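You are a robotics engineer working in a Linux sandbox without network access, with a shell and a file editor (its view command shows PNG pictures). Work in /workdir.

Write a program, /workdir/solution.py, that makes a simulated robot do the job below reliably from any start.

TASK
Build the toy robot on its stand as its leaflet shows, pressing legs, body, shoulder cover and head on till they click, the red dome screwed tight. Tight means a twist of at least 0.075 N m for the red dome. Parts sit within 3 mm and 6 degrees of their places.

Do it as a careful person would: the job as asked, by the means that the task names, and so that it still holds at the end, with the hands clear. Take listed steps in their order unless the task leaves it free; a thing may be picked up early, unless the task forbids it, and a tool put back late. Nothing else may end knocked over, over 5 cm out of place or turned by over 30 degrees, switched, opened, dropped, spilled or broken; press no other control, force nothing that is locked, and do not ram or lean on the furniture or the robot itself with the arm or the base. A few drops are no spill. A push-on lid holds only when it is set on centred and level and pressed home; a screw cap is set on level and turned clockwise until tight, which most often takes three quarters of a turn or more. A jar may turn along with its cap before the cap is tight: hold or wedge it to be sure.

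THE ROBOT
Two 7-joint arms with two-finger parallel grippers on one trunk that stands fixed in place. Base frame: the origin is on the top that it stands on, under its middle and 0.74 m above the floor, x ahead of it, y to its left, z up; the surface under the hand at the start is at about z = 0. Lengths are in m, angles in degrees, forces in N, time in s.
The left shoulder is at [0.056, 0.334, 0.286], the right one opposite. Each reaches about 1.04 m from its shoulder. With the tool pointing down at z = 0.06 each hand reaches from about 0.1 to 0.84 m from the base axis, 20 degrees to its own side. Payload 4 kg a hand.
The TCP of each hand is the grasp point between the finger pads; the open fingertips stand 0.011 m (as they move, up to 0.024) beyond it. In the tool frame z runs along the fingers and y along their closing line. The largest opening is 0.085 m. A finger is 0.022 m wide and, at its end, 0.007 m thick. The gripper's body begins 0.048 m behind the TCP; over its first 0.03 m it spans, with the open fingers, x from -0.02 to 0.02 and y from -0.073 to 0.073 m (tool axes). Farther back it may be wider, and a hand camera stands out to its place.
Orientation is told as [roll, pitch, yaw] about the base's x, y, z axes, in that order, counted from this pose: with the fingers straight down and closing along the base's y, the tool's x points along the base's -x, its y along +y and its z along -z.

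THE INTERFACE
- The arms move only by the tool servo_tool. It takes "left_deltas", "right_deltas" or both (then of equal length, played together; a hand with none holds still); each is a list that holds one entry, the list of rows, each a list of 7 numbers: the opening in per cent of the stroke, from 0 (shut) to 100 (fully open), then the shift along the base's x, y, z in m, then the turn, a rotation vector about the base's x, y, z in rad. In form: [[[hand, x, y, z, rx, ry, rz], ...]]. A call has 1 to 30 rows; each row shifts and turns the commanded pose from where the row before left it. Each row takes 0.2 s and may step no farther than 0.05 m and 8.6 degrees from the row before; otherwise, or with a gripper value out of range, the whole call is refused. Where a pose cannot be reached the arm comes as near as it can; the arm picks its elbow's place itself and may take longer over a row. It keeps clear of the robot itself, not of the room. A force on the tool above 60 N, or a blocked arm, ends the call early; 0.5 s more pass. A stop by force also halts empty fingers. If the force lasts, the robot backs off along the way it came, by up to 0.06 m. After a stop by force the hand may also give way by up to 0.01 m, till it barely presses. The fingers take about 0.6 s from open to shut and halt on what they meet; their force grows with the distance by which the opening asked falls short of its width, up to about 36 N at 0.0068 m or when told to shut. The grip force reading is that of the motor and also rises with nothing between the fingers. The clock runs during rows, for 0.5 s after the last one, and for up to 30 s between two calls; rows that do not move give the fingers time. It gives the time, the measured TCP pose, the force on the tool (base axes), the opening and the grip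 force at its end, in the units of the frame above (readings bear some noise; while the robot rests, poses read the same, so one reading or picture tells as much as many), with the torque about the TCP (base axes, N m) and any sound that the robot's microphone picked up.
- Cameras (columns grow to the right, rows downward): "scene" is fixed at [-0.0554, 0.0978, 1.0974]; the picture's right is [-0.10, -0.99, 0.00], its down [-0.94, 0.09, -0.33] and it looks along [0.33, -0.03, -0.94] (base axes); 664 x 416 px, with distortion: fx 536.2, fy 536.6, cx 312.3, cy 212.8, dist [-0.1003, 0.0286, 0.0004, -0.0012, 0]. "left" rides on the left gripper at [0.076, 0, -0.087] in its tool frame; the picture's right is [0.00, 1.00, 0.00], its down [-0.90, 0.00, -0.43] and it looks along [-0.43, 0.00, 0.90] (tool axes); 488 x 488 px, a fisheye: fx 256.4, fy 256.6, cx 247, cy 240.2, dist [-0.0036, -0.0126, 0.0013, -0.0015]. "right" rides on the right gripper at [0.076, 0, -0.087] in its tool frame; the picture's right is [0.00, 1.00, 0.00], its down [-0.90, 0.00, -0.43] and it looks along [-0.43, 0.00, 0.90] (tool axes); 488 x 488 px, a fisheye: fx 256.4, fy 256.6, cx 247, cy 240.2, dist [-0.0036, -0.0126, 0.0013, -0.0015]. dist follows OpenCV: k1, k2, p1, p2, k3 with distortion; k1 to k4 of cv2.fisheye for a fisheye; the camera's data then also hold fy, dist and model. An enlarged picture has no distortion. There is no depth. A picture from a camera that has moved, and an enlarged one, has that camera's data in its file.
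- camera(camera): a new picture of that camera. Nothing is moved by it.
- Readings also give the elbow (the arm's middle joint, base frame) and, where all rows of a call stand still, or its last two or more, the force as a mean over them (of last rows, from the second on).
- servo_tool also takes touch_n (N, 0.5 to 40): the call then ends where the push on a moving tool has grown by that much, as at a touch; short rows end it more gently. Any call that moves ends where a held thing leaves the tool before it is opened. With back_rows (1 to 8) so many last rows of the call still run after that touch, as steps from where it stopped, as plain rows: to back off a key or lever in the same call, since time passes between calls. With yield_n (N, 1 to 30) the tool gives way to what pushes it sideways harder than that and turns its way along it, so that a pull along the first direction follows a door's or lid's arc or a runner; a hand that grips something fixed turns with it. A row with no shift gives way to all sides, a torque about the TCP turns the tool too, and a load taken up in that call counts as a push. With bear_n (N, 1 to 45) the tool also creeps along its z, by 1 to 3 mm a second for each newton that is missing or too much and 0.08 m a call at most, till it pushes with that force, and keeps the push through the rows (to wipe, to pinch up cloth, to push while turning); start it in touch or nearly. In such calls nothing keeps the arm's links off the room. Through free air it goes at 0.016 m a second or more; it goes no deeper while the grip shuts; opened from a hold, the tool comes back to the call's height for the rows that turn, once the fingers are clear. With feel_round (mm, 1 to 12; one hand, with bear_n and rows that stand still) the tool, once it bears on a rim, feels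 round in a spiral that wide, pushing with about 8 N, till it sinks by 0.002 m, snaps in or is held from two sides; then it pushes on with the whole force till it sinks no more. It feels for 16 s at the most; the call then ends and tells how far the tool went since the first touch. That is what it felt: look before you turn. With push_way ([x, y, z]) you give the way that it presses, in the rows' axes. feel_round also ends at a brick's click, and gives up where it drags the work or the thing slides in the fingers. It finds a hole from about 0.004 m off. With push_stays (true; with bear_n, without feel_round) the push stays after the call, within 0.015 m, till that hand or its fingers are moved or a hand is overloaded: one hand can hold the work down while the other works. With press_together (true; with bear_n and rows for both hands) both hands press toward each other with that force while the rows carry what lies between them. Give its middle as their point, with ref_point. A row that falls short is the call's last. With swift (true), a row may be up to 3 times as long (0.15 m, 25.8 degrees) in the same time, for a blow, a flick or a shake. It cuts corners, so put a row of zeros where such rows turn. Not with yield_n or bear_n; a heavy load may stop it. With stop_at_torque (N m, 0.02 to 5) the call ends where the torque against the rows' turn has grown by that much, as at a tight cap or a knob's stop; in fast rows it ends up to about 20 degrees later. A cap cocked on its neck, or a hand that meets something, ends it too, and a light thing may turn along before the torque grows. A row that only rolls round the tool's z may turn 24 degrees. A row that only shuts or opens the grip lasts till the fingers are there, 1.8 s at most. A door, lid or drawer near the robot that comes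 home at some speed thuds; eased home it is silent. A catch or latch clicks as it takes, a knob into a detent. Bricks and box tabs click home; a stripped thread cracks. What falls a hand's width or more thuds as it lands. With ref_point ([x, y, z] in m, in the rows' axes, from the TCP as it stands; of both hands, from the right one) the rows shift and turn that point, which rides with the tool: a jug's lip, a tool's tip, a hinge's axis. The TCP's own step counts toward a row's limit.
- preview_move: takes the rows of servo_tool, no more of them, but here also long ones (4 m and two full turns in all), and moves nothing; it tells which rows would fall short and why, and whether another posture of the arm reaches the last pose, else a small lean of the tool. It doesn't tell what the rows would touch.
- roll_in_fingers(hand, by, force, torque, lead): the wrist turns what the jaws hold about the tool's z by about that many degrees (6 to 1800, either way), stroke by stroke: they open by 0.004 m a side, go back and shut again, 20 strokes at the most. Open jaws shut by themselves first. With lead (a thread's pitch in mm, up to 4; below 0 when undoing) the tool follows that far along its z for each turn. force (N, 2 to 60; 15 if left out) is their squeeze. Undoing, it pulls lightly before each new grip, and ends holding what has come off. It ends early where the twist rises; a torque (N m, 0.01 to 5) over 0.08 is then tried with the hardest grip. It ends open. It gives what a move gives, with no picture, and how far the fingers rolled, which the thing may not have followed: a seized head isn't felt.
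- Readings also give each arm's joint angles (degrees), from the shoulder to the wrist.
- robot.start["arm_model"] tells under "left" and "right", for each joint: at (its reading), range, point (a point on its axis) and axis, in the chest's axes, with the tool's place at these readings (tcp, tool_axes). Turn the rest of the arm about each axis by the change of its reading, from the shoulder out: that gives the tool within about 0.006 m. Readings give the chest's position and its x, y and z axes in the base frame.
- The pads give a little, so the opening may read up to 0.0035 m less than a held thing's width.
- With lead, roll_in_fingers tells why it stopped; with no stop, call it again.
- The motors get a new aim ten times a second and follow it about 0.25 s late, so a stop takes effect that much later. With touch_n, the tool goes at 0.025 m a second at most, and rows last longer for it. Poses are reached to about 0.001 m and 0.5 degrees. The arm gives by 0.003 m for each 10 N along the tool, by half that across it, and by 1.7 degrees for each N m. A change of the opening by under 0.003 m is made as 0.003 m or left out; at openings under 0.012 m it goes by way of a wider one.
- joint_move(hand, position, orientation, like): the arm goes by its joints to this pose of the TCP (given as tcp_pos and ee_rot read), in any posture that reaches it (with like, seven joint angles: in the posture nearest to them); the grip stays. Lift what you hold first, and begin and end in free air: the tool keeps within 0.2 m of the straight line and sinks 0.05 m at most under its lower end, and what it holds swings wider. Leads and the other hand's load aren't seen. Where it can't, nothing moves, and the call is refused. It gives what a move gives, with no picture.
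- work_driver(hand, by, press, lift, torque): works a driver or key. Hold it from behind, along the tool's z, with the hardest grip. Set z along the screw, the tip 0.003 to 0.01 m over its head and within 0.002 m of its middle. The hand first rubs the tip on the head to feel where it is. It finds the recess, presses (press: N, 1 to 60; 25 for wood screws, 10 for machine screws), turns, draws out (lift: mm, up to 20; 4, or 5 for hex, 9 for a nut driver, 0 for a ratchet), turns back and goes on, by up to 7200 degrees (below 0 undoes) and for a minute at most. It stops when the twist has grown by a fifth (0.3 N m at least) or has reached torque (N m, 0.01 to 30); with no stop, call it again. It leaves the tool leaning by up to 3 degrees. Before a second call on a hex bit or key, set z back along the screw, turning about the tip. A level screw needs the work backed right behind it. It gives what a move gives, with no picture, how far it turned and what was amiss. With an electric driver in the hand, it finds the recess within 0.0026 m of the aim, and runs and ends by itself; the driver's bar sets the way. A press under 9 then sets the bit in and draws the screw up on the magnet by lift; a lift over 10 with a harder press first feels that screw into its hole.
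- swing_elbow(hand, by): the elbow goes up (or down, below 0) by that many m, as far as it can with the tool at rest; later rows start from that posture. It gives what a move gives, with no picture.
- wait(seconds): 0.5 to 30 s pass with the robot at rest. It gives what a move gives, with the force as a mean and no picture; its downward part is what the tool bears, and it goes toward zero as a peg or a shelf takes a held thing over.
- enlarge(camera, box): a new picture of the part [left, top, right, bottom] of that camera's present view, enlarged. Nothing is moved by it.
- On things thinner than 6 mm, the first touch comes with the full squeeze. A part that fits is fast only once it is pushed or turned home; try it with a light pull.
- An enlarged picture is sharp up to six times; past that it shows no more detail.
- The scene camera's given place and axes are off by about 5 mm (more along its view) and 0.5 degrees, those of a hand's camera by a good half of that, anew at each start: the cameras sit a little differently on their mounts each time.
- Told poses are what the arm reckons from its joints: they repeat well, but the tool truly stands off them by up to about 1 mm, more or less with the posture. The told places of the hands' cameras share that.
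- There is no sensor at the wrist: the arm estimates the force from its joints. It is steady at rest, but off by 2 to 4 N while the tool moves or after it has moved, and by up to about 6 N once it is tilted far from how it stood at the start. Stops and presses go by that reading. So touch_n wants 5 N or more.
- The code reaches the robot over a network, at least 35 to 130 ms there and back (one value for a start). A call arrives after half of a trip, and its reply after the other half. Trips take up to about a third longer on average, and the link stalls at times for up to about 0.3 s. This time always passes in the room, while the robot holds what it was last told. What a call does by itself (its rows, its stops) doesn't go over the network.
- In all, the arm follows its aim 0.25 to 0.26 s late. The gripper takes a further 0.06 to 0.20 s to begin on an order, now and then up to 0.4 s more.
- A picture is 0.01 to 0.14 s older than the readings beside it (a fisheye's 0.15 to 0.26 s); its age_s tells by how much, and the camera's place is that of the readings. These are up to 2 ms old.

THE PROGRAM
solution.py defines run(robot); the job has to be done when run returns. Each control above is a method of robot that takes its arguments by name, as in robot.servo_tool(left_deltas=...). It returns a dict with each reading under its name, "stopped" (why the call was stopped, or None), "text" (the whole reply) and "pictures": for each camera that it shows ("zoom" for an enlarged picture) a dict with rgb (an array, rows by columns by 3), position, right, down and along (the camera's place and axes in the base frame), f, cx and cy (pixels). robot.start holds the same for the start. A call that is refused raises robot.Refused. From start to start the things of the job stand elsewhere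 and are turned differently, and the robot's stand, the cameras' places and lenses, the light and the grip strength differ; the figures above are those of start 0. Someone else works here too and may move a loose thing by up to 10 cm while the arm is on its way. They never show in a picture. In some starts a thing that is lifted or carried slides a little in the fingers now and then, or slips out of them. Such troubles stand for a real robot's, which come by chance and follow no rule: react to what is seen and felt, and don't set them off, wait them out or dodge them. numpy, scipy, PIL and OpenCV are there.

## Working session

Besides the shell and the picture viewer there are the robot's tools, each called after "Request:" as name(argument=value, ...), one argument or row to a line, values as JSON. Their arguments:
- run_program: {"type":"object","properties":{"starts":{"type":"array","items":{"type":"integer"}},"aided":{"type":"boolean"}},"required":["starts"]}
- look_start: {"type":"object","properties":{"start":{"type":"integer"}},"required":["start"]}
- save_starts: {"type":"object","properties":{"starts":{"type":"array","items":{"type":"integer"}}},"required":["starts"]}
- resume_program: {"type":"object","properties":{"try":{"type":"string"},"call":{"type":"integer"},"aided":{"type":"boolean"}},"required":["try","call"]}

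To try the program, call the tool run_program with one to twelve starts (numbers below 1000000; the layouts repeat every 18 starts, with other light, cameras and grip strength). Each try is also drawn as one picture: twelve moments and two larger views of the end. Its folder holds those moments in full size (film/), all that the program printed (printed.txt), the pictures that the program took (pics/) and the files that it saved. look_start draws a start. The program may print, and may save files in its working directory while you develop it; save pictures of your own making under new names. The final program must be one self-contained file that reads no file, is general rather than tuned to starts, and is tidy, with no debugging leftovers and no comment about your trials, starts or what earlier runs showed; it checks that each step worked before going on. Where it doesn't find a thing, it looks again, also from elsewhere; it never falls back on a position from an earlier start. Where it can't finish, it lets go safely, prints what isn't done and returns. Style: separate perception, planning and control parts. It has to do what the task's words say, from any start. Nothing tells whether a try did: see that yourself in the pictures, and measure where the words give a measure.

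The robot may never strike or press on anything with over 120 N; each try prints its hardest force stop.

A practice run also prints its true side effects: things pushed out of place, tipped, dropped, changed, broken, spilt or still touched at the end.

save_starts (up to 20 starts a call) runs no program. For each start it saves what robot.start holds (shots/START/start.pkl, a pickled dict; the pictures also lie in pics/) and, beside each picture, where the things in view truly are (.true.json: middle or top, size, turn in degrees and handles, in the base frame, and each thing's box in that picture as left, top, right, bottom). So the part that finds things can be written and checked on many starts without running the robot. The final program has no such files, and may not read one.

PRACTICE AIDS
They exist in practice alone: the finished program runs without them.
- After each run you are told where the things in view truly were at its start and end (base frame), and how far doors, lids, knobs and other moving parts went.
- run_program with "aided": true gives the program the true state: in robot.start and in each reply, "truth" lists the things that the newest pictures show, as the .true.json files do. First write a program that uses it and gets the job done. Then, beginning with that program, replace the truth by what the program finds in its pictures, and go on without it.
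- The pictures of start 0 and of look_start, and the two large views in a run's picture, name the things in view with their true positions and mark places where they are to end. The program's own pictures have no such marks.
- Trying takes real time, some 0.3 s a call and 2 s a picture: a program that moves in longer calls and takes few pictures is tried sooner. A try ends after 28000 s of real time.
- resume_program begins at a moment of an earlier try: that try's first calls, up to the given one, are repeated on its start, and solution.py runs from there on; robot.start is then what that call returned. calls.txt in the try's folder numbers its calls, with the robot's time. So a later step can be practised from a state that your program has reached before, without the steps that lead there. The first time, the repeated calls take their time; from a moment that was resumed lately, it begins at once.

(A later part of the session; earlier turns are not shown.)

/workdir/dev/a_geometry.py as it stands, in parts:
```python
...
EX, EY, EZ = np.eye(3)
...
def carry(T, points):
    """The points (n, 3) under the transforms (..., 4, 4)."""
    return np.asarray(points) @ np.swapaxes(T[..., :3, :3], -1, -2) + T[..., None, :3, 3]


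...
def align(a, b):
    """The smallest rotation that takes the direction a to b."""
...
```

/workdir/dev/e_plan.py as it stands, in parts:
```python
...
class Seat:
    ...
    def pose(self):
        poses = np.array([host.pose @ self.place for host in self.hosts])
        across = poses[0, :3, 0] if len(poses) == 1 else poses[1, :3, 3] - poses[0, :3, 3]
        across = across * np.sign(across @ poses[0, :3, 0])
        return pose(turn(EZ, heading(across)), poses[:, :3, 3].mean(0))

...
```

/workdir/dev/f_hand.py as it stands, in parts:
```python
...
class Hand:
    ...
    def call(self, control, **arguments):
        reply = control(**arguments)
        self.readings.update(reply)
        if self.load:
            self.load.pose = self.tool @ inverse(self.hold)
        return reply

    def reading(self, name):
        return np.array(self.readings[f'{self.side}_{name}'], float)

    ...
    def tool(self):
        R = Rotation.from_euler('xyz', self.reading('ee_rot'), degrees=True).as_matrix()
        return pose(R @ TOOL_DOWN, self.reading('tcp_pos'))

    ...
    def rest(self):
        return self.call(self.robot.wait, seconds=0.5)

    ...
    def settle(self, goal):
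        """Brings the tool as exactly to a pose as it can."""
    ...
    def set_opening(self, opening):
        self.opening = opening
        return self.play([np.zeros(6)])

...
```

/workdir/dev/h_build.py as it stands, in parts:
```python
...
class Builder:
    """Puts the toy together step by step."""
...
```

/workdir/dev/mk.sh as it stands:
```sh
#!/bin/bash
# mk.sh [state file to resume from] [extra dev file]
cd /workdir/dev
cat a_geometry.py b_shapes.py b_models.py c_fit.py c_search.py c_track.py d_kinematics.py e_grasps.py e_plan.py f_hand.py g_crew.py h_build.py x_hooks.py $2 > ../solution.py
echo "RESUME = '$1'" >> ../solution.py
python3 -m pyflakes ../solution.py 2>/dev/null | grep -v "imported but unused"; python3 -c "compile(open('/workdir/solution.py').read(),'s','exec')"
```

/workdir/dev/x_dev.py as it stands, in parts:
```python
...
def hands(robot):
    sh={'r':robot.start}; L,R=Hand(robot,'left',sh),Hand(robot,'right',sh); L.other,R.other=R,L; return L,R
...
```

View /workdir/pics/m.png

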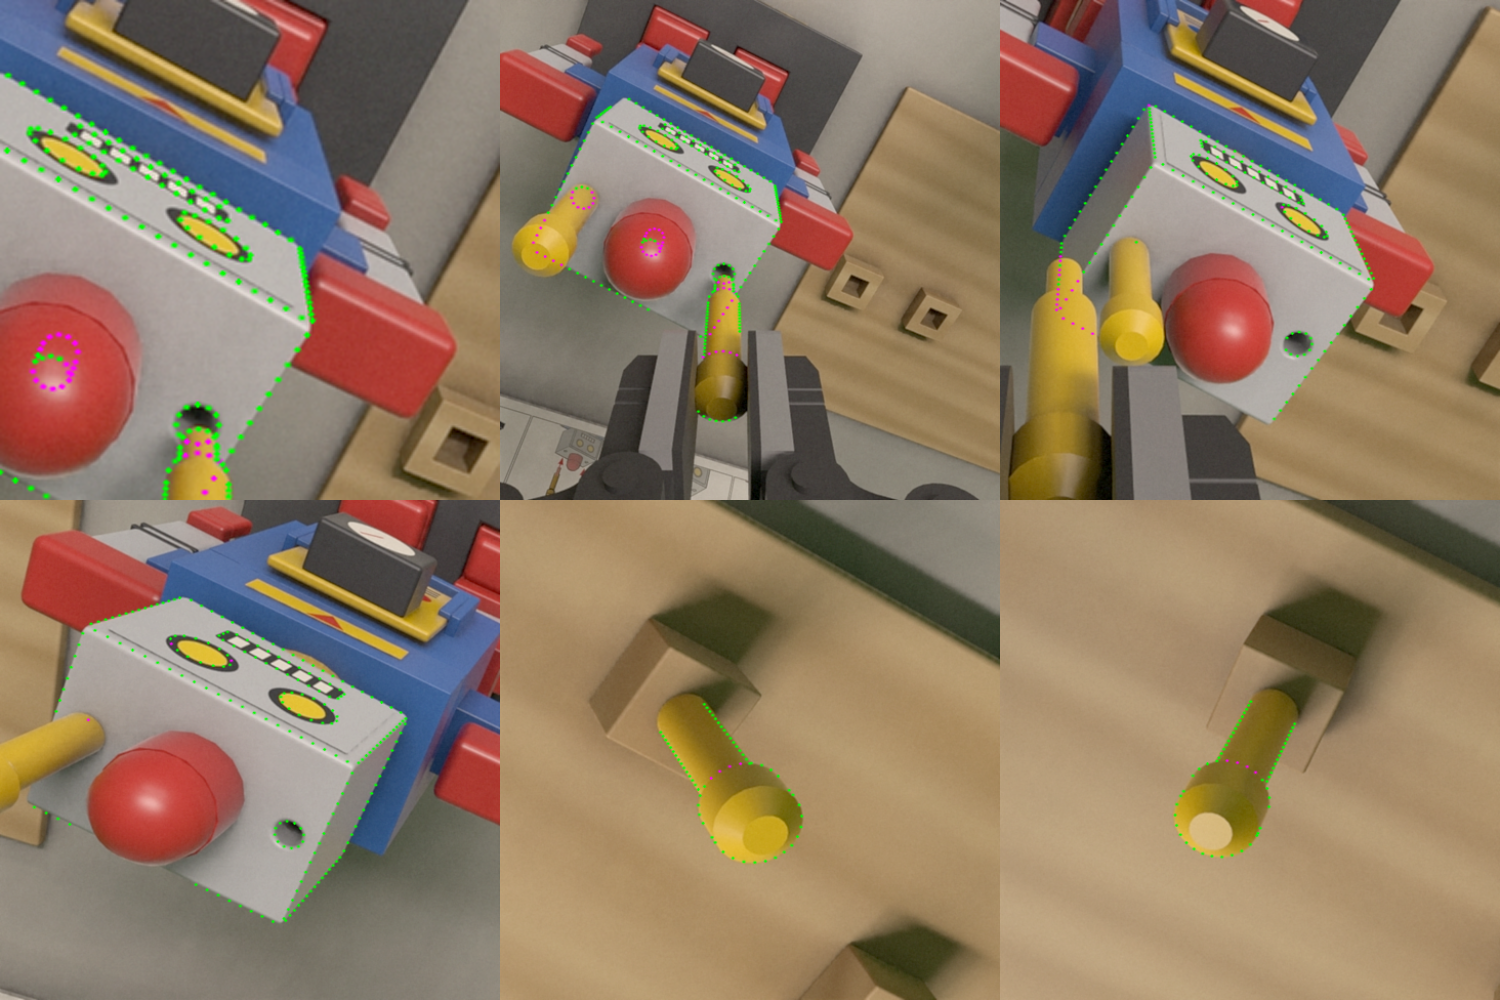

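```bash
cd /workdir/dev; cat > /tmp/e3.py <<'E'
def run(robot):
    B=Builder(robot); h=B.crew.hands['left']; head=B.fitted['head'][0]
    def tell(r):
        v=h.call(robot.camera,camera='scene'); v=h.call(robot.camera,camera='left')
        tr={x['name']:x for x in v['truth']}
        print(r.get('stopped'), r.get('fingers rolled'), r.get('strokes'), r.get('heard'), (h.tool[:3,3]*1000), h.reading('ee_rot'), h.width, [(k[6:10],tr[k]['centre'],tr[k]['yaw'],tr[k]['tilt']) for k in tr if k in ('robot stand','robot head','red dome','robot body')])
    h.opening=0.0; tell(h.rest())
    h.set_opening(0.03)
    t=h.tool; goal=pose(align(t[:3,2],-EZ)@t[:3,:3],np.r_[carry(head.pose,[(0,0,0.045)])[0][:2],t[2,3]-0.002]); h.settle(goal); tell(h.rest())
    for tq in (0.11,0.11,0.15,0.2,0.3,0.45):
        tell(h.call(robot.roll_in_fingers,hand='left',by=1500 if tq<0.12 else 30,force=15,torque=tq,lead=1.0))
E
./mk.sh /workdir/runs/023_start0/state_1317.pkl /tmp/e3.py
```

```text
(no output)
```

Request:
resume_program(
  try="023_start0",
  call=1370,
  aided=true,
)

```text
start 0: the program ran to its end; ended at 2086 s after 28 calls; force stops 0; side effects: none; picture: runs/024_start0/film.png
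truly, at the start (base frame, m): robot stand middle [0.259, 0.104, 0.009], turned -91.0 degrees; robot foot middle [0.194, 0.225, 0.018], turned -91.0 degrees; robot foot middle [0.305, 0.355, 0.021], turned 111.0 degrees; robot hip block middle [0.389, 0.227, 0.023], turned -87.0 degrees; green battery middle [0.464, 0.215, 0.025], turned -154.0 degrees; green battery middle [0.212, 0.322, 0.034], turned 119.0 degrees; robot chest panel middle [0.251, 0.517, 0.009], turned -172.0 degrees; robot arm middle [0.33, -0.204, 0.02], turned -85.0 degrees; robot arm middle [0.433, -0.328, 0.013], turned 111.0 degrees; robot collar middle [0.187, -0.258, 0.005], turned -131.0 degrees; robot antenna middle [0.418, -0.087, 0.037], turned -87.0 degrees; robot antenna middle [0.387, -0.159, 0.037], turned -87.0 degrees; robot leg middle [0.287, 0.299, 0.02], turned 11.0 degrees; robot leg middle [0.335, 0.5, 0.012], turned 62.0 degrees; robot body middle [0.453, 0.392, 0.03], turned -108.0 degrees; robot shoulder cover middle [0.189, -0.034, 0.025], turned -88.0 degrees
truly, at the end (base frame, m): robot stand middle [0.259, 0.104, 0.009], turned -91.0 degrees; robot foot middle [0.259, 0.128, 0.024], turned -91.0 degrees; robot foot middle [0.259, 0.079, 0.024], turned -92.0 degrees; robot chest panel middle [0.232, 0.103, 0.129], turned -90.0 degrees; robot arm middle [0.267, 0.049, 0.117], turned -86.0 degrees; robot arm middle [0.266, 0.158, 0.117], turned 94.0 degrees; robot antenna middle [0.418, -0.087, 0.037], turned -87.0 degrees; robot antenna middle [0.386, -0.159, 0.037], turned -87.0 degrees; robot leg middle [0.267, 0.078, 0.056], turned -2.0 degrees; robot body middle [0.264, 0.104, 0.129], turned -90.0 degrees; robot shoulder cover middle [0.267, 0.104, 0.177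], turned -90.0 degrees; robot head middle [0.267, 0.104, 0.21], turned -94.0 degrees; red dome middle [0.267, 0.104, 0.238], turned 99.0 degrees; red t-shirt middle [0.453, -0.441, 0.032], its own corners (two of the hem, then the upper outer ends) [[0.374, -0.445, 0.001], [0.446, -0.437, 0.001], [0.502, -0.539, 0.001], [0.398, -0.365, 0.001]], the middle of its top edge [0.537, -0.464, 0.005], 20% lying open; robot body parts board middle [0.327, 0.345, 0.013], turned -90.0 degrees; robot head parts board middle [0.337, -0.162, 0.045], turned -87.0 degrees
None None None None [266.3 101.8 257.6] [-0.1 -5.3 28.6] 0.0221 [('stan', [0.259, 0.104, 0.009], -91.0, 0), ('body', [0.265, 0.104, 0.129], -92.0, 0), ('head', [0.268, 0.104, 0.21], -92.0, 1), ('me', [0.268, 0.103, 0.241], 100.0, 1)]
None None None None [268.3 102.1 255.3] [-0.2  0.2 28.5] 0.0301 [('stan', [0.259, 0.104, 0.009], -91.0, 0), ('body', [0.265, 0.104, 0.129], -92.0, 0), ('head', [0.268, 0.104, 0.21], -92.0, 1), ('me', [0.268, 0.103, 0.241], 100.0, 1)]
None 950.0 6 None [267.3 104.2 252.8] [  0.4  -0.5 -21.5] 0.0336 [('stan', [0.259, 0.104, 0.009], -91.0, 0), ('body', [0.264, 0.104, 0.129], -93.0, 0), ('head', [0.267, 0.104, 0.21], -95.0, 0), ('me', [0.267, 0.104, 0.239], -131.0, 0)]
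[1331 2049s] STOPPED the twist at the wrist rose to the torque asked for
the twist at the wrist rose to the torque asked for 120.0 3 None [267.4 103.8 252.4] [-0.6 -0.4 85.6] 0.0333 [('stan', [0.259, 0.104, 0.009], -91.0, 0), ('body', [0.264, 0.105, 0.129], -93.0, 0), ('head', [0.267, 0.104, 0.21], -96.0, 0), ('me', [0.267, 0.104, 0.238], 103.0, 0)]
[1334 2062s] STOPPED the twist at the wrist rose to the torque asked for
the twist at the wrist rose to the torque asked for 18.0 2 None [267.1 104.2 255.7] [-0.6 -0.7 54.5] 0.0333 [('stan', [0.259, 0.104, 0.009], -91.0, 0), ('body', [0.264, 0.103, 0.129], -89.0, 0), ('head', [0.267, 0.103, 0.21], -93.0, 0), ('me', [0.267, 0.103, 0.238], 100.0, 0)]
None 30.0 1 None [267.4 103.7 259.4] [-0.4 -0.6 24.7] 0.0347 [('stan', [0.259, 0.104, 0.009], -91.0, 0), ('body', [0.264, 0.104, 0.129], -90.0, 0), ('head', [0.267, 0.104, 0.21], -94.0, 0), ('me', [0.267, 0.104, 0.238], 99.0, 0)]
None 30.0 1 None [267.7 103.6 263.9] [ 0.2 -1.  -5.6] 0.0336 [('stan', [0.259, 0.104, 0.009], -91.0, 0), ('body', [0.264, 0.103, 0.129], -89.0, 0), ('head', [0.267, 0.103, 0.21], -93.0, 0), ('me', [0.267, 0.103, 0.238], 100.0, 0)]
None 30.0 1 None [267.2 102.9 265.8] [-0.1 -0.8  9.5] 0.0317 [('stan', [0.259, 0.104, 0.009], -91.0, 0), ('body', [0.264, 0.104, 0.129], -90.0, 0), ('head', [0.267, 0.104, 0.21], -94.0, 0), ('me', [0.267, 0.104, 0.238], 99.0, 0)]
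```

```bash
cd /workdir/dev; wc -l *.py; cat h_build.py
```

```text
   177 a_geometry.py
    94 b_models.py
   187 b_shapes.py
   200 c_fit.py
   446 c_search.py
    42 c_track.py
   258 d_kinematics.py
    91 devfit.py
    24 dv.py
    80 e_grasps.py
   304 e_plan.py
   148 f_hand.py
    11 fake.py
   207 g_crew.py
   157 h_build.py
    45 lib0.py
    10 show.py
    14 t_cal.py
    28 t_detect.py
    22 t_hold.py
    13 t_miss.py
    35 t_plan.py
    15 t_view.py
    25 tri.py
    58 x_dev.py
    58 x_hooks.py
    40 x_survey.py
  2789 total


# ======================================================================================================================
# Control: taking parts and fitting them
# ======================================================================================================================

class Builder:
    """Puts the toy together step by step."""

    def __init__(self, robot):
        self.robot, self.bench = robot, Bench()
        self.crew = Crew(robot, self.bench)
        self.scout, self.fitted = Scout(self.crew), {kind: [] for kind in LEAFLET}

    def build(self):
        if not self.bench.things:
            self.scout.survey()
        self.fitted['stand'] = self.bench.of_kind('stand')
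        for kind, joint in LEAFLET.items():
            while len(self.fitted[kind]) < COUNTS[kind]:
                hook('step', self, kind)
                self.fit_one(kind, joint)

    def fit_one(self, kind, joint):
        bench, crew = self.bench, self.crew
        seats = [seat for seat in seats_on(kind, joint, self.fitted[joint.host])
                 if not seat.taken(kind, bench, *bench.others(*self.fitted[kind]))]
        part = max((thing for thing in bench.of_kind(kind) if thing not in self.fitted[kind]), key=lambda t: t.share)
        for attempt in range(6):
            if not self.scout.examine(part):
                raise Setback(f'a {kind} was not found')
            itinerary = Itinerary(bench, list(crew.arms.values()), part, seats, REGRASP + attempt)
            pick = itinerary.pick({side: hand.posture for side, hand in crew.hands.items()}, crew.active)
            if pick is None:
                raise Setback(f'the {kind} cannot be gripped')
            hand = self.take(part, pick, itinerary.grasps.widths[pick.grasp])
            placing = itinerary.placing(pick.arm, pick.grasp, hand.hold, hand.posture)
            if placing is None or not crew.travel(hand, placing.posture):
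                raise Setback(f'the {kind} cannot be put anywhere')
            hook('placing', self, hand, placing)
            if placing.seat is None:
                self.put_down(hand, placing)
            else:
                self.insert(hand, placing)
            if placing.seat in seats:
                part.pose = part.shape.likest(part.pose, placing.seat.pose)
                self.fitted[kind].append(part)
                return
        raise Setback(f'the {kind} could not be fitted')

    def take(self, part, pick, width):
        """Grips a part and lifts it."""
        hand = self.crew.engage(pick.arm.side)
        part.pose = pick.pose
        if not self.crew.travel(hand, pick.posture):
            raise Setback(f'there is no way to the {part.kind}')
        views = self.scout.side_views(hand, [part], part.middle) + [hand.look_at(part.hull)]
        found = refit(part, views, self.bench.others(part), belief(0.001, 0.7))
        hook('take', self, part, found, views, pick, width)
        part.become(found)
        tool = part.pose @ pick.hold
        hand.opening = width + PLAY
        hand.settle(shifted(tool, -0.6 * STANDOFF * tool[:3, 2]))
        if hand.glide(tool, 0.005, touch_n=8)['stopped']:
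            raise Setback(f'the fingers met something at the {part.kind}')
        hand.set_opening(0.0)
        note('gripped', hand.width, width, hand.reading('finger_force'))
        if not -0.005 < hand.width - width < 0.002:
            raise Setback(f'the grip on the {part.kind} is wrong')
        hand.load, hand.hold = part, pick.hold
        hand.glide(shifted(hand.tool, STANDOFF * EZ), 0.01)
        self.check_hold(hand, hand.look_at(part.hull))
        return hand

    def check_hold(self, hand, view):
        found = in_fingers(hand.load, hand.tool, view, self.bench.others(hand.load))
        hook('hold', self, hand, found, view)
        hand.load.become(found)
        hand.hold = inverse(found.pose) @ hand.tool

    def let_go(self, hand):
        """Opens the fingers a little and draws the hand back."""
        hand.load = None
        hand.set_opening(min(hand.width + PLAY, STROKE))
        tool = hand.tool
        hand.glide(shifted(tool, -STANDOFF * tool[:3, 2]), 0.012)

    def put_down(self, hand, placing):
        part = hand.load
        self.check_hold(hand, hand.look_at(part.hull))
        tool = placing.pose @ hand.hold
        hand.settle(shifted(tool, 0.006 * EZ))
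        reply = hand.glide(shifted(tool, -0.001 * EZ), 0.001, touch_n=5)
        note('put down', reply['stopped'], (hand.tool - tool)[:3, 3] / MM, hand.reading('contact_force'))
        self.let_go(hand)
        part.pose = placing.pose

    def insert(self, hand, placing):
        part, seat, joint = hand.load, placing.seat, placing.seat.joint
        turned = inverse(seat.pose) @ placing.pose
        around_seat = carry(seat.pose, [joint.peg])[0] + Boxes.spanning((-0.04, 0.04, -0.04, 0.04, -0.01, 0.02)).corners()
        views = self.scout.side_views(hand, seat.hosts, carry(seat.pose, [joint.peg])[0] + joint.entry * EZ)
        self.check_hold(hand, hand.look_at(part.hull))
        for host in seat.hosts:
            found = refit(host, views, self.bench.others(host, part), belief(0.001, (0.2, 0.2, 1.0)))
            hook('host', self, host, found, views)
            host.become(found)
        hand.settle(shifted(seat.pose @ turned @ hand.hold, (joint.entry + 0.005) * EZ))
        view = hand.look_at(np.concatenate([part.hull, around_seat]))
        self.check_hold(hand, view)
        for host in seat.hosts:
            found = refit(host, views + [view], self.bench.others(host, part), belief(0.001, (0.2, 0.2, 1.0)), 0.001)
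            hook('host', self, host, found, [view])
            host.become(found)
        home = seat.pose @ turned @ hand.hold
        self.feel_in(hand, home, joint, placing.drop, unit(carry(seat.pose, [joint.peg])[0] + joint.entry * EZ - view.eye))
        if part.kind == 'dome':
            self.screw(hand, home)
        elif joint.clicks or (hand.tool - home)[2, 3] > placing.drop + 0.001:
            reply = hand.play(np.zeros((10, 6)), bear_n=30 if joint.clicks else 14, push_way=[0, 0, -1])
            note('press', reply['stopped'], (hand.tool - home)[:3, 3] / MM, hand.reading('contact_force'))
        self.let_go(hand)
        part.pose = seat.pose @ turned
        views = self.scout.side_views(hand, [part], part.middle) + [hand.look_at(part.hull)]
        found = refit(part, views, self.bench.others(part), belief(0.002, 2.0), 0.004)
        hook('seated', self, part, found, views)

    def screw(self, hand, home):
        for _ in range(2):
            reply = hand.call(self.robot.roll_in_fingers, hand=hand.side, by=900, force=15, torque=0.11, lead=2.0)
            note('screw', (hand.tool - home)[:3, 3] / MM, [line for line in reply['text'].split('\n') if not line.startswith(('left', 'right', 'chest', 'truth'))])

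    def feel_in(self, hand, home, joint, drop, sight):
        """Lowers the part onto its seat, hopping about on the rim till it goes in; the doubt lies along the sight."""
        along = unit(sight * (1 - EZ))
        rim, centre = joint.entry, np.zeros(3)
        for ahead, aside in HOPS:
            tool = shifted(home, centre + MM * (ahead * along + aside * np.cross(EZ, along)))
            hand.settle(shifted(tool, (rim + 0.002) * EZ))
            reply = hand.glide(shifted(tool, (drop - 0.003 * (drop == 0)) * EZ), 0.001, touch_n=6)
            height = (hand.tool - home)[2, 3]
            note('probe', ahead, aside, bool(reply['stopped']), (hand.tool - home)[:3, 3] / MM, 'entry', joint.entry / MM, 'sight', sight, hand.reading('contact_force'))
            if height < joint.entry - 0.003 or joint is LEAFLET['dome']:
                return
            rim = height
        raise Setback(f'the {hand.load.kind} does not go in')


HOPS = [(0, 0), (0.8, 0), (-0.8, 0), (0.4, 0.7), (-0.4, -0.7), (-0.4, 0.7), (0.4, -0.7), (1.6, 0), (-1.6, 0),
        (1.2, 0.7), (-1.2, -0.7), (-1.2, 0.7), (1.2, -0.7), (2.4, 0), (-2.4, 0), (0, 1.4), (0, -1.4)]


def run(robot):
    try:
        Builder(robot).build()
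    except Setback as setback:
        print('Not finished:', setback)
```

```bash
cd /workdir/dev; cat f_hand.py g_crew.py
```

```text
# ======================================================================================================================
# Control: one arm with its gripper and camera
# ======================================================================================================================

class Setback(Exception):
    """A step did not go as planned."""


def rows_between(start, goal, pace):
    """Equal steps from one tool pose straight to another."""
    shift, spin = goal[:3, 3] - start[:3, 3], rotvec(goal[:3, :3] @ start[:3, :3].T)
    count = int(max(np.linalg.norm(shift) / pace, np.linalg.norm(spin) / 0.12)) + 1
    return [np.r_[shift, spin] / count] * count


class Hand:
    """Sends the calls for one arm; the newest readings are shared by both."""

    def __init__(self, robot, side, readings):
        self.robot, self.side, self.readings = robot, side, readings
        self.chain = Chain(robot.start['arm_model'][side], robot.start['chest position'])
        self.lens, self.mount = robot.start['pictures'][side], Mount()
        self.opening, self.load, self.hold = STROKE, None, np.eye(4)

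    def call(self, control, **arguments):
        reply = control(**arguments)
        self.readings.update(reply)
        if self.load:
            self.load.pose = self.tool @ inverse(self.hold)
        return reply

    def reading(self, name):
        return np.array(self.readings[f'{self.side}_{name}'], float)

    @property
    def posture(self):
        return np.radians(self.reading('joint angles'))

    @property
    def tool(self):
        R = Rotation.from_euler('xyz', self.reading('ee_rot'), degrees=True).as_matrix()
        return pose(R @ TOOL_DOWN, self.reading('tcp_pos'))

    @property
    def width(self):
        return float(self.reading('width'))

    @property
    def boxes(self):
        """The hand and its load in the tool frame."""
        load = self.load.shape.boxes.at(inverse(self.hold)) if self.load else NOTHING
        return Boxes.join([hand_boxes(self.width), load])

    @property
    def mask(self):
        """What stands in the camera's way, in the tool frame."""
        load = self.load.shape.boxes.at(inverse(self.hold)) if self.load else NOTHING
        return Boxes.join([Boxes.join([finger_boxes(self.width), PALM[:2]]).grown(1.5 * MM), load])

    def rest(self):
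        return self.call(self.robot.wait, seconds=0.5)

    def play(self, steps, **options):
        """Plays rows of shifts and turns with the present opening."""
        rows = [[float(np.clip(100 * self.opening / STROKE, 0, 100))] + [float(v) for v in step] for step in steps]
        for first in range(0, len(rows), 30):
            reply = self.call(self.robot.servo_tool, **{self.side + '_deltas': [rows[first:first + 30]]}, **options)
            if reply['stopped']:
                break
        return reply

    def glide(self, goal, pace=0.03, **options):
        """Goes straight to a tool pose, by at most the pace in each row."""
        return self.play(rows_between(self.tool, goal, pace), **options)

    def settle(self, goal):
        """Brings the tool as exactly to a pose as it can."""
        for _ in range(3):
            if self.glide(goal)['stopped']:
                raise Setback(f'the {self.side} hand was stopped on its way')
            tool = self.tool
            if np.linalg.norm((goal - tool)[:3, 3]) < 0.15 * MM and angle(inverse(goal) @ tool) < 0.15:
                break

    def set_opening(self, opening):
        self.opening = opening
        return self.play([np.zeros(6)])

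    def swing(self, posture):
        """Goes by the joints to a posture; tells whether the arm took about that one."""
        goal = self.chain.forward(posture[None])[2][0]
        turned = Rotation.from_matrix(goal[:3, :3] @ TOOL_DOWN).as_euler('xyz', degrees=True)
        try:
            reply = self.call(self.robot.joint_move, hand=self.side, position=goal[:3, 3].tolist(),
                              orientation=turned.tolist(), like=np.degrees(posture).tolist())
        except self.robot.Refused as why:
            note('REFUSED', np.degrees(self.posture).round(), np.degrees(posture).round(), goal[:3, 3], why)
            return self.trace(posture)
        if reply['stopped']:
            raise Setback(f'the {self.side} arm was stopped on its way')
        if np.abs(self.posture - posture).max() > np.radians(20):
            note('POSTURE OFF', np.degrees(self.posture).round(), np.degrees(posture).round())
        return np.abs(self.posture - posture).max() < np.radians(20)

    def trace(self, posture):
        """Leads the tool along the way that a move by the joints would take, for as long as the arm keeps to that."""
        way = np.linspace(self.posture, posture, int(np.abs(posture - self.posture).sum() / 0.06) + 2)
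        if min(way[0, 5], way[-1, 5]) < np.radians(15):
            return False
        tools = self.chain.forward(way)[2]
        for first in range(1, len(way), 6):
            poses = [self.tool, *tools[first:first + 6]]
            if self.play([row for a, b in zip(poses, poses[1:]) for row in rows_between(a, b, 0.04)])['stopped']:
                raise Setback(f'the {self.side} arm was stopped on its way')
            note('trace', (self.tool - poses[-1])[:3, 3] * 1000, np.degrees(self.posture - way[first:first + 6][-1]).round())
            if (np.linalg.norm((self.tool - poses[-1])[:3, 3]) > 0.005
                    or np.abs(self.posture - way[first:first + 6][-1]).max() > np.radians(25)):
                return False
        return True

    def lens_box(self, low, high):
        """The box in the fisheye picture that is enlarged to this window of the image plane."""
        corners = np.array([[(x, y) for x in (low[0], high[0])] for y in (low[1], high[1])])
        radius = np.maximum(np.linalg.norm(corners, axis=-1, keepdims=True), 1e-9)
        bend = np.arctan(radius)
        bend = bend * (1 + sum(k * bend ** (2 * n + 2) for n, k in enumerate(self.lens['dist'])))
        u, v = np.moveaxis(corners / radius * bend * self.lens['f'] + (self.lens['cx'], self.lens['cy']), -1, 0)
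        box = np.round([u[:, 0].max() - 1, v[0].max() - 1, u[:, 1].min() + 1, v[1].min() + 1])
        return np.clip(box, 0, self.lens['rgb'].shape[0]).astype(int).tolist()

    def photograph(self, middle, half, tiles=1):
        """A view of a square window of the image plane, put together from tiles by tiles enlarged pictures."""
        corner, side, pictures = np.array(middle) - half, 2 * half / tiles, []
        for place in itertools.product(range(tiles), repeat=2):
            box = self.lens_box(corner + side * (np.array(place) - 0.02), corner + side * (np.array(place) + 1.02))
            pictures.append(self.call(self.robot.enlarge, camera=self.side, box=box)['pictures']['zoom'])
        hand = Boxes.join([finger_boxes(self.width), PALM[:2]]).grown(1.5 * MM)
        return View(stitch(pictures, corner, 2 * half) if tiles > 1 else pictures[0], self.mount, hand.at(self.tool))

    def look_at(self, points):
        """A view that takes in the points."""
        self.rest()
        local = (carry(inverse(self.tool), points) - CAMERA_PLACE) @ CAMERA_AXES
        plane = np.clip(local[:, :2] / np.maximum(local[:, 2:], 0.01), -0.9, 0.9)
        half = min(max(np.ptp(plane, axis=0).max() / 2 + 0.06, 0.17), 0.8)
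        return self.photograph((plane.min(0) + plane.max(0)) / 2, half, 1 + int(half > 0.5))


class Crew:
    """Moves the two arms clear of everything; one is parked while the other works."""

    def __init__(self, robot, bench):
        readings = dict(robot.start)
        self.bench, self.hands = bench, {side: Hand(robot, side, readings) for side in PARKING}
        chains = {side: hand.chain for side, hand in self.hands.items()}
        self.arms, self.active = {side: Arm(side, chains) for side in chains}, None

    def other(self, hand):
        return next(other for other in self.hands.values() if other is not hand)

    def obstacles(self, hand):
        other = self.other(hand)
        return Boxes.join([self.bench.obstacles(hand.load), other.chain.boxes(other.posture)])

    def engage(self, side):
        """The hand of this side, once the other one is out of its way."""
        hand = self.hands[side]
        if self.active != side:
            self.park(self.other(hand))
            self.active = side
        return hand

    def park(self, hand):
        if not self.travel(hand, PARKING[hand.side]):
            raise Setback(f'the {hand.side} arm finds no way out')

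    def reach(self, hand, tool):
        """Brings the tool to a pose in free air, in an easy posture; tells whether there was a way."""
        obstacles = self.obstacles(hand)
        _, postures, awkward = hand.chain.postures(tool[None])
        costs = 2 * awkward + 0.3 * np.abs(postures - hand.posture).max(1)
        usable = hand.chain.room(postures, obstacles, hand.boxes) > 0.015
        return any(self.travel(hand, q) for q in postures[usable][np.argsort(costs[usable])][:3])

    def travel(self, hand, posture):
        """Goes to a posture by the joints; tells whether there was a way."""
        for attempt in range(4):
            if np.abs(hand.posture - posture).max() < 0.005:
                return True
            router = Router(hand.chain, self.obstacles(hand), hand.boxes, [hand.posture, posture], attempt)
            way = router.route(roundabout=attempt > 1)
            if way is None:
                return False
            if all(map(hand.swing, [q for a, b in zip([hand.posture] + way, way) for q in router.pieces(a, b)])):
                return True
        return False

    def can_glide(self, hand, goal):
        """Whether the straight way to a tool pose is within reach and well clear."""
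        way = hand.chain.follow(hand.posture, shifted(goal, np.linspace(0.8, 0, 5)[:, None] * (hand.tool - goal)[:3, 3]))
        if way is None:
            return False
        gaps = hand.chain.room(way, self.obstacles(hand), hand.boxes)
        return gaps.min() > min(gaps[0] - 0.001, 0.012)


NEARBY = MM * np.array(list(itertools.product(range(-70, 71, 35), range(-70, 71, 35), (0, 40))))


def edges_shown(things, focus, tool, blockers):
    """How many edge points of the things near the focus the camera sees from a tool pose."""
    eye = carry(tool, [CAMERA_PLACE])[0]
    points = np.concatenate([carry(thing.pose, thing.shape.silhouette(carry(inverse(thing.pose), [eye])[0])[1])
                             for thing in things])
    local = (points - eye) @ tool[:3, :3] @ CAMERA_AXES
    points = points[(np.abs(points - focus).max(1) < 0.05) & (np.abs(local[:, :2]).max(1) < 0.75 * local[:, 2])]
    return (~blockers.hide(points, eye)).sum() if len(points) else 0


class Scout:
    """Takes the pictures from which the bench is kept up to date."""

    ROWS = {'right': ((0.0, 0.22, (0.05, -0.15, -0.35)), (180.0, 0.42, (-0.42, -0.22, -0.02))),
            'left': ((0.0, 0.22, (0.85, 0.65, 0.45, 0.25)), (180.0, 0.42, (0.15, 0.35, 0.55, 0.75, 0.92)))}

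    def __init__(self, crew):
        self.crew, self.bench, self.random = crew, crew.bench, np.random.default_rng(1)

    def overhead(self, side, x, y, yaw):
        """A list with a wide view from high above this spot, or an empty one if it is out of reach."""
        hand = self.crew.engage(side)
        for ahead, spin in itertools.product((0.0, 0.04, -0.04), (0, 25, -25)):
            R = turn(EZ, yaw + spin) @ turn(EY, 7.0) @ TOOL_DOWN
            if self.crew.reach(hand, pose(R, (x + ahead, y, 0.36) - R @ CAMERA_PLACE)):
                hand.rest()
                return [hand.photograph((0, -0.33), 0.66, 2)]
        return []

    def sweep(self, low=-1.0, high=1.0, shift=0.0):
        """Wide views of the table between two values of y."""
        return [view for side, rows in self.ROWS.items() for yaw, x, ys in rows for y in ys if low < y < high
                for view in self.overhead(side, x + shift / 3, y + shift, yaw)]

    def survey(self):
        """Finds everything on the table, and where the cameras sit on their mounts."""
        bench, views = self.bench, self.sweep()
        for hand in self.crew.hands.values():
            hand.mount.cast = colour_cast([view for view in views if view.mount is hand.mount])
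        for attempt in range(4):
            views += self.sweep(shift=0.08) if attempt == 2 else []
            things = find_boards(views, self.random)
            if len(things) == 2:
                low, high = np.sort([board.middle for board in things], 0)
                things += seek('stand', views, low - 0.2 * EX, high + 0.2 * EX, things, self.random)
            if len(things) == 3 and things[2].share > 0.3:
                break
        else:
            raise Setback('the stand and the boards were not found')
        calibrate(things, views, np.geomspace(0.002, 0.0004, 4))
        bench.things, stand = things, things[2]
        bench.low, bench.high = np.array([0.02, low[1] - 0.24]), np.array([0.53, high[1] + 0.24])
        for kind, count in COUNTS.items():
            bench.things += seek(kind, views, bench.low, bench.high, bench.things, self.random, count)
        bench.cloths = find_cloths(views, bench.low, bench.high, bench.things)
        self.find_leaflet(stand.middle[1])
        close = self.views_of(stand, heading(stand.pose[:3, 1]))
        stand.become(reconsider(stand, close, bench.others(stand)))
        other = self.crew.other(self.crew.hands[self.crew.active])
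        sample_part = min(bench.of_kind('hip') + bench.of_kind('cover') + bench.of_kind('head') + [stand],
                          key=lambda thing: np.linalg.norm(thing.middle[:2] - other.chain.shoulder[:2] - (0.3, 0)))
        close += self.views_of(sample_part, 0.0, [other.side])
        calibrate([thing for thing in bench.things if sure(thing) or thing.kind in FURNISHINGS], views + close,
                  np.geomspace(0.0015, 0.0004, 4))
        hook('survey', self, views, close)

    def find_leaflet(self, y):
        """Looks ahead for the leaflet, which leans behind the work."""
        hand, views = self.crew.engage('left'), []
        for x, aside in ((0.26, 0.12), (0.26, -0.08)):
            R = turn(EY, -22.0) @ TOOL_DOWN
            if any(self.crew.reach(hand, pose(R, (x + ahead, y + aside, 0.36) - R @ CAMERA_PLACE)) for ahead in (0, 0.04)):
                hand.rest()
                views.append(hand.photograph((0, -0.2), 0.75, 2))
        rest, yaw, spread = FURNISHINGS['leaflet']
        spots = self.random.uniform((0.42, y - 0.15, 0), (0.56, y + 0.25, 0), (40000, 3))
        T = pose(turn(EZ, yaw + self.random.uniform(-spread, spread, len(spots))), spots) @ rest
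        self.bench.things += best_fits('leaflet', T, views, self.bench.things, self.random, 1, 60)
        hook('leaflet', self, views)

    def views_of(self, thing, bearing, sides=None):
        """Close views of a thing from this bearing and from the opposite one, by the hand that is best placed."""
        crew, obstacles, views = self.crew, self.bench.obstacles(thing), []
        distance = max(0.17, 1.05 * thing.shape.size)

        def viewpoint(side, turned):
            return crew.arms[side].viewpoint(thing, bearing + turned, distance, Boxes.join([obstacles, thing.boxes]),
                                             obstacles, crew.hands[side].posture)

        costs = {side: [viewpoint(side, turned)[0] for turned in (0, 180)] for side in sides or crew.hands}
        side = min(costs, key=lambda side: np.minimum(costs[side], 9).sum() + 2.0 * (side != crew.active))
        hand = crew.engage(side)
        hand.set_opening(STROKE)
        for turned in 180 * np.argsort(costs[side]):
            posture = viewpoint(side, turned)[1]
            if posture is not None and crew.travel(hand, posture):
                views.append(hand.look_at(thing.middle + 1.1 * (thing.hull - thing.middle)))
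        return views

    def side_views(self, hand, things, focus):
        """Two views of the things round a focus, from near the hand's place and with the tool turned as it is."""
        tool, others = hand.tool, boxes_of(self.bench.others(hand.load, *things)).grown(-0.6 * MM)
        goals = shifted(tool, NEARBY)
        eyes = carry(goals, [CAMERA_PLACE])[:, 0]
        counts = [edges_shown(things, focus, goal, Boxes.join([hand.mask.at(goal), others])) for goal in goals]
        worth, sights = np.sqrt(counts) / (1 + 3 * np.linalg.norm(NEARBY, axis=1)), unit(focus - eyes)
        pairs = np.triu(np.outer(worth, worth) * np.minimum(np.linalg.norm(sights[:, None] - sights, axis=2), 0.55))
        reachable = functools.cache(lambda k: self.crew.can_glide(hand, goals[k]))
        ranked = zip(*np.unravel_index(np.argsort(-pairs, axis=None), pairs.shape))
        corners = np.concatenate([thing.hull for thing in things])
        corners, views = np.clip(corners, focus - 0.045, focus + 0.045), []
        for k in next((pair for pair in ranked if all(map(reachable, pair))), ()):
            hand.glide(goals[k])
            views.append(hand.look_at(corners))
            hand.glide(tool)
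        return views

    def examine(self, part):
        """Makes sure how a loose part lies, and looks for it if it is not there; tells whether it was found."""
        for attempt in range(4):
            axis = part.pose[:3, 2 if abs(part.pose[2, 1]) > 0.7 else 1]
            views, others = self.views_of(part, heading(axis) + 30 * (attempt % 2)), self.bench.others(part)
            found = reconsider(part, views, others) if views else Thing(part.kind, part.pose, 0.0)
            hook('examine', self, part, found, views)
            part.become(found)
            if sure(part):
                return True
            if attempt < 3:
                self.search(part, attempt)
        return False

    def search(self, part, effort):
        """Looks for a part round where it was, or with more effort all over the table."""
        bench, (x, y, _) = self.bench, part.middle
        if effort == 0:
            side = 'left' if y > 0 else 'right'
            views = self.overhead(side, max(x - 0.08, 0.15), y, 0.0) + self.overhead(side, min(x + 0.1, 0.44), y, 180.0)
            low, high = np.maximum((x - 0.17, y - 0.17), bench.low - 0.05), np.minimum((x + 0.17, y + 0.17), bench.high + 0.05)
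        else:
            low, high = bench.low - 0.05, bench.high + 0.05
            views = self.sweep(low[1] - 0.05, high[1] + 0.05, 0.07 * (effort - 1))
        for found in seek(part.kind, views, low, high, bench.others(part), self.random) if views else []:
            note('search', part.kind, effort, found.middle, found.share)
            part.become(found)
```

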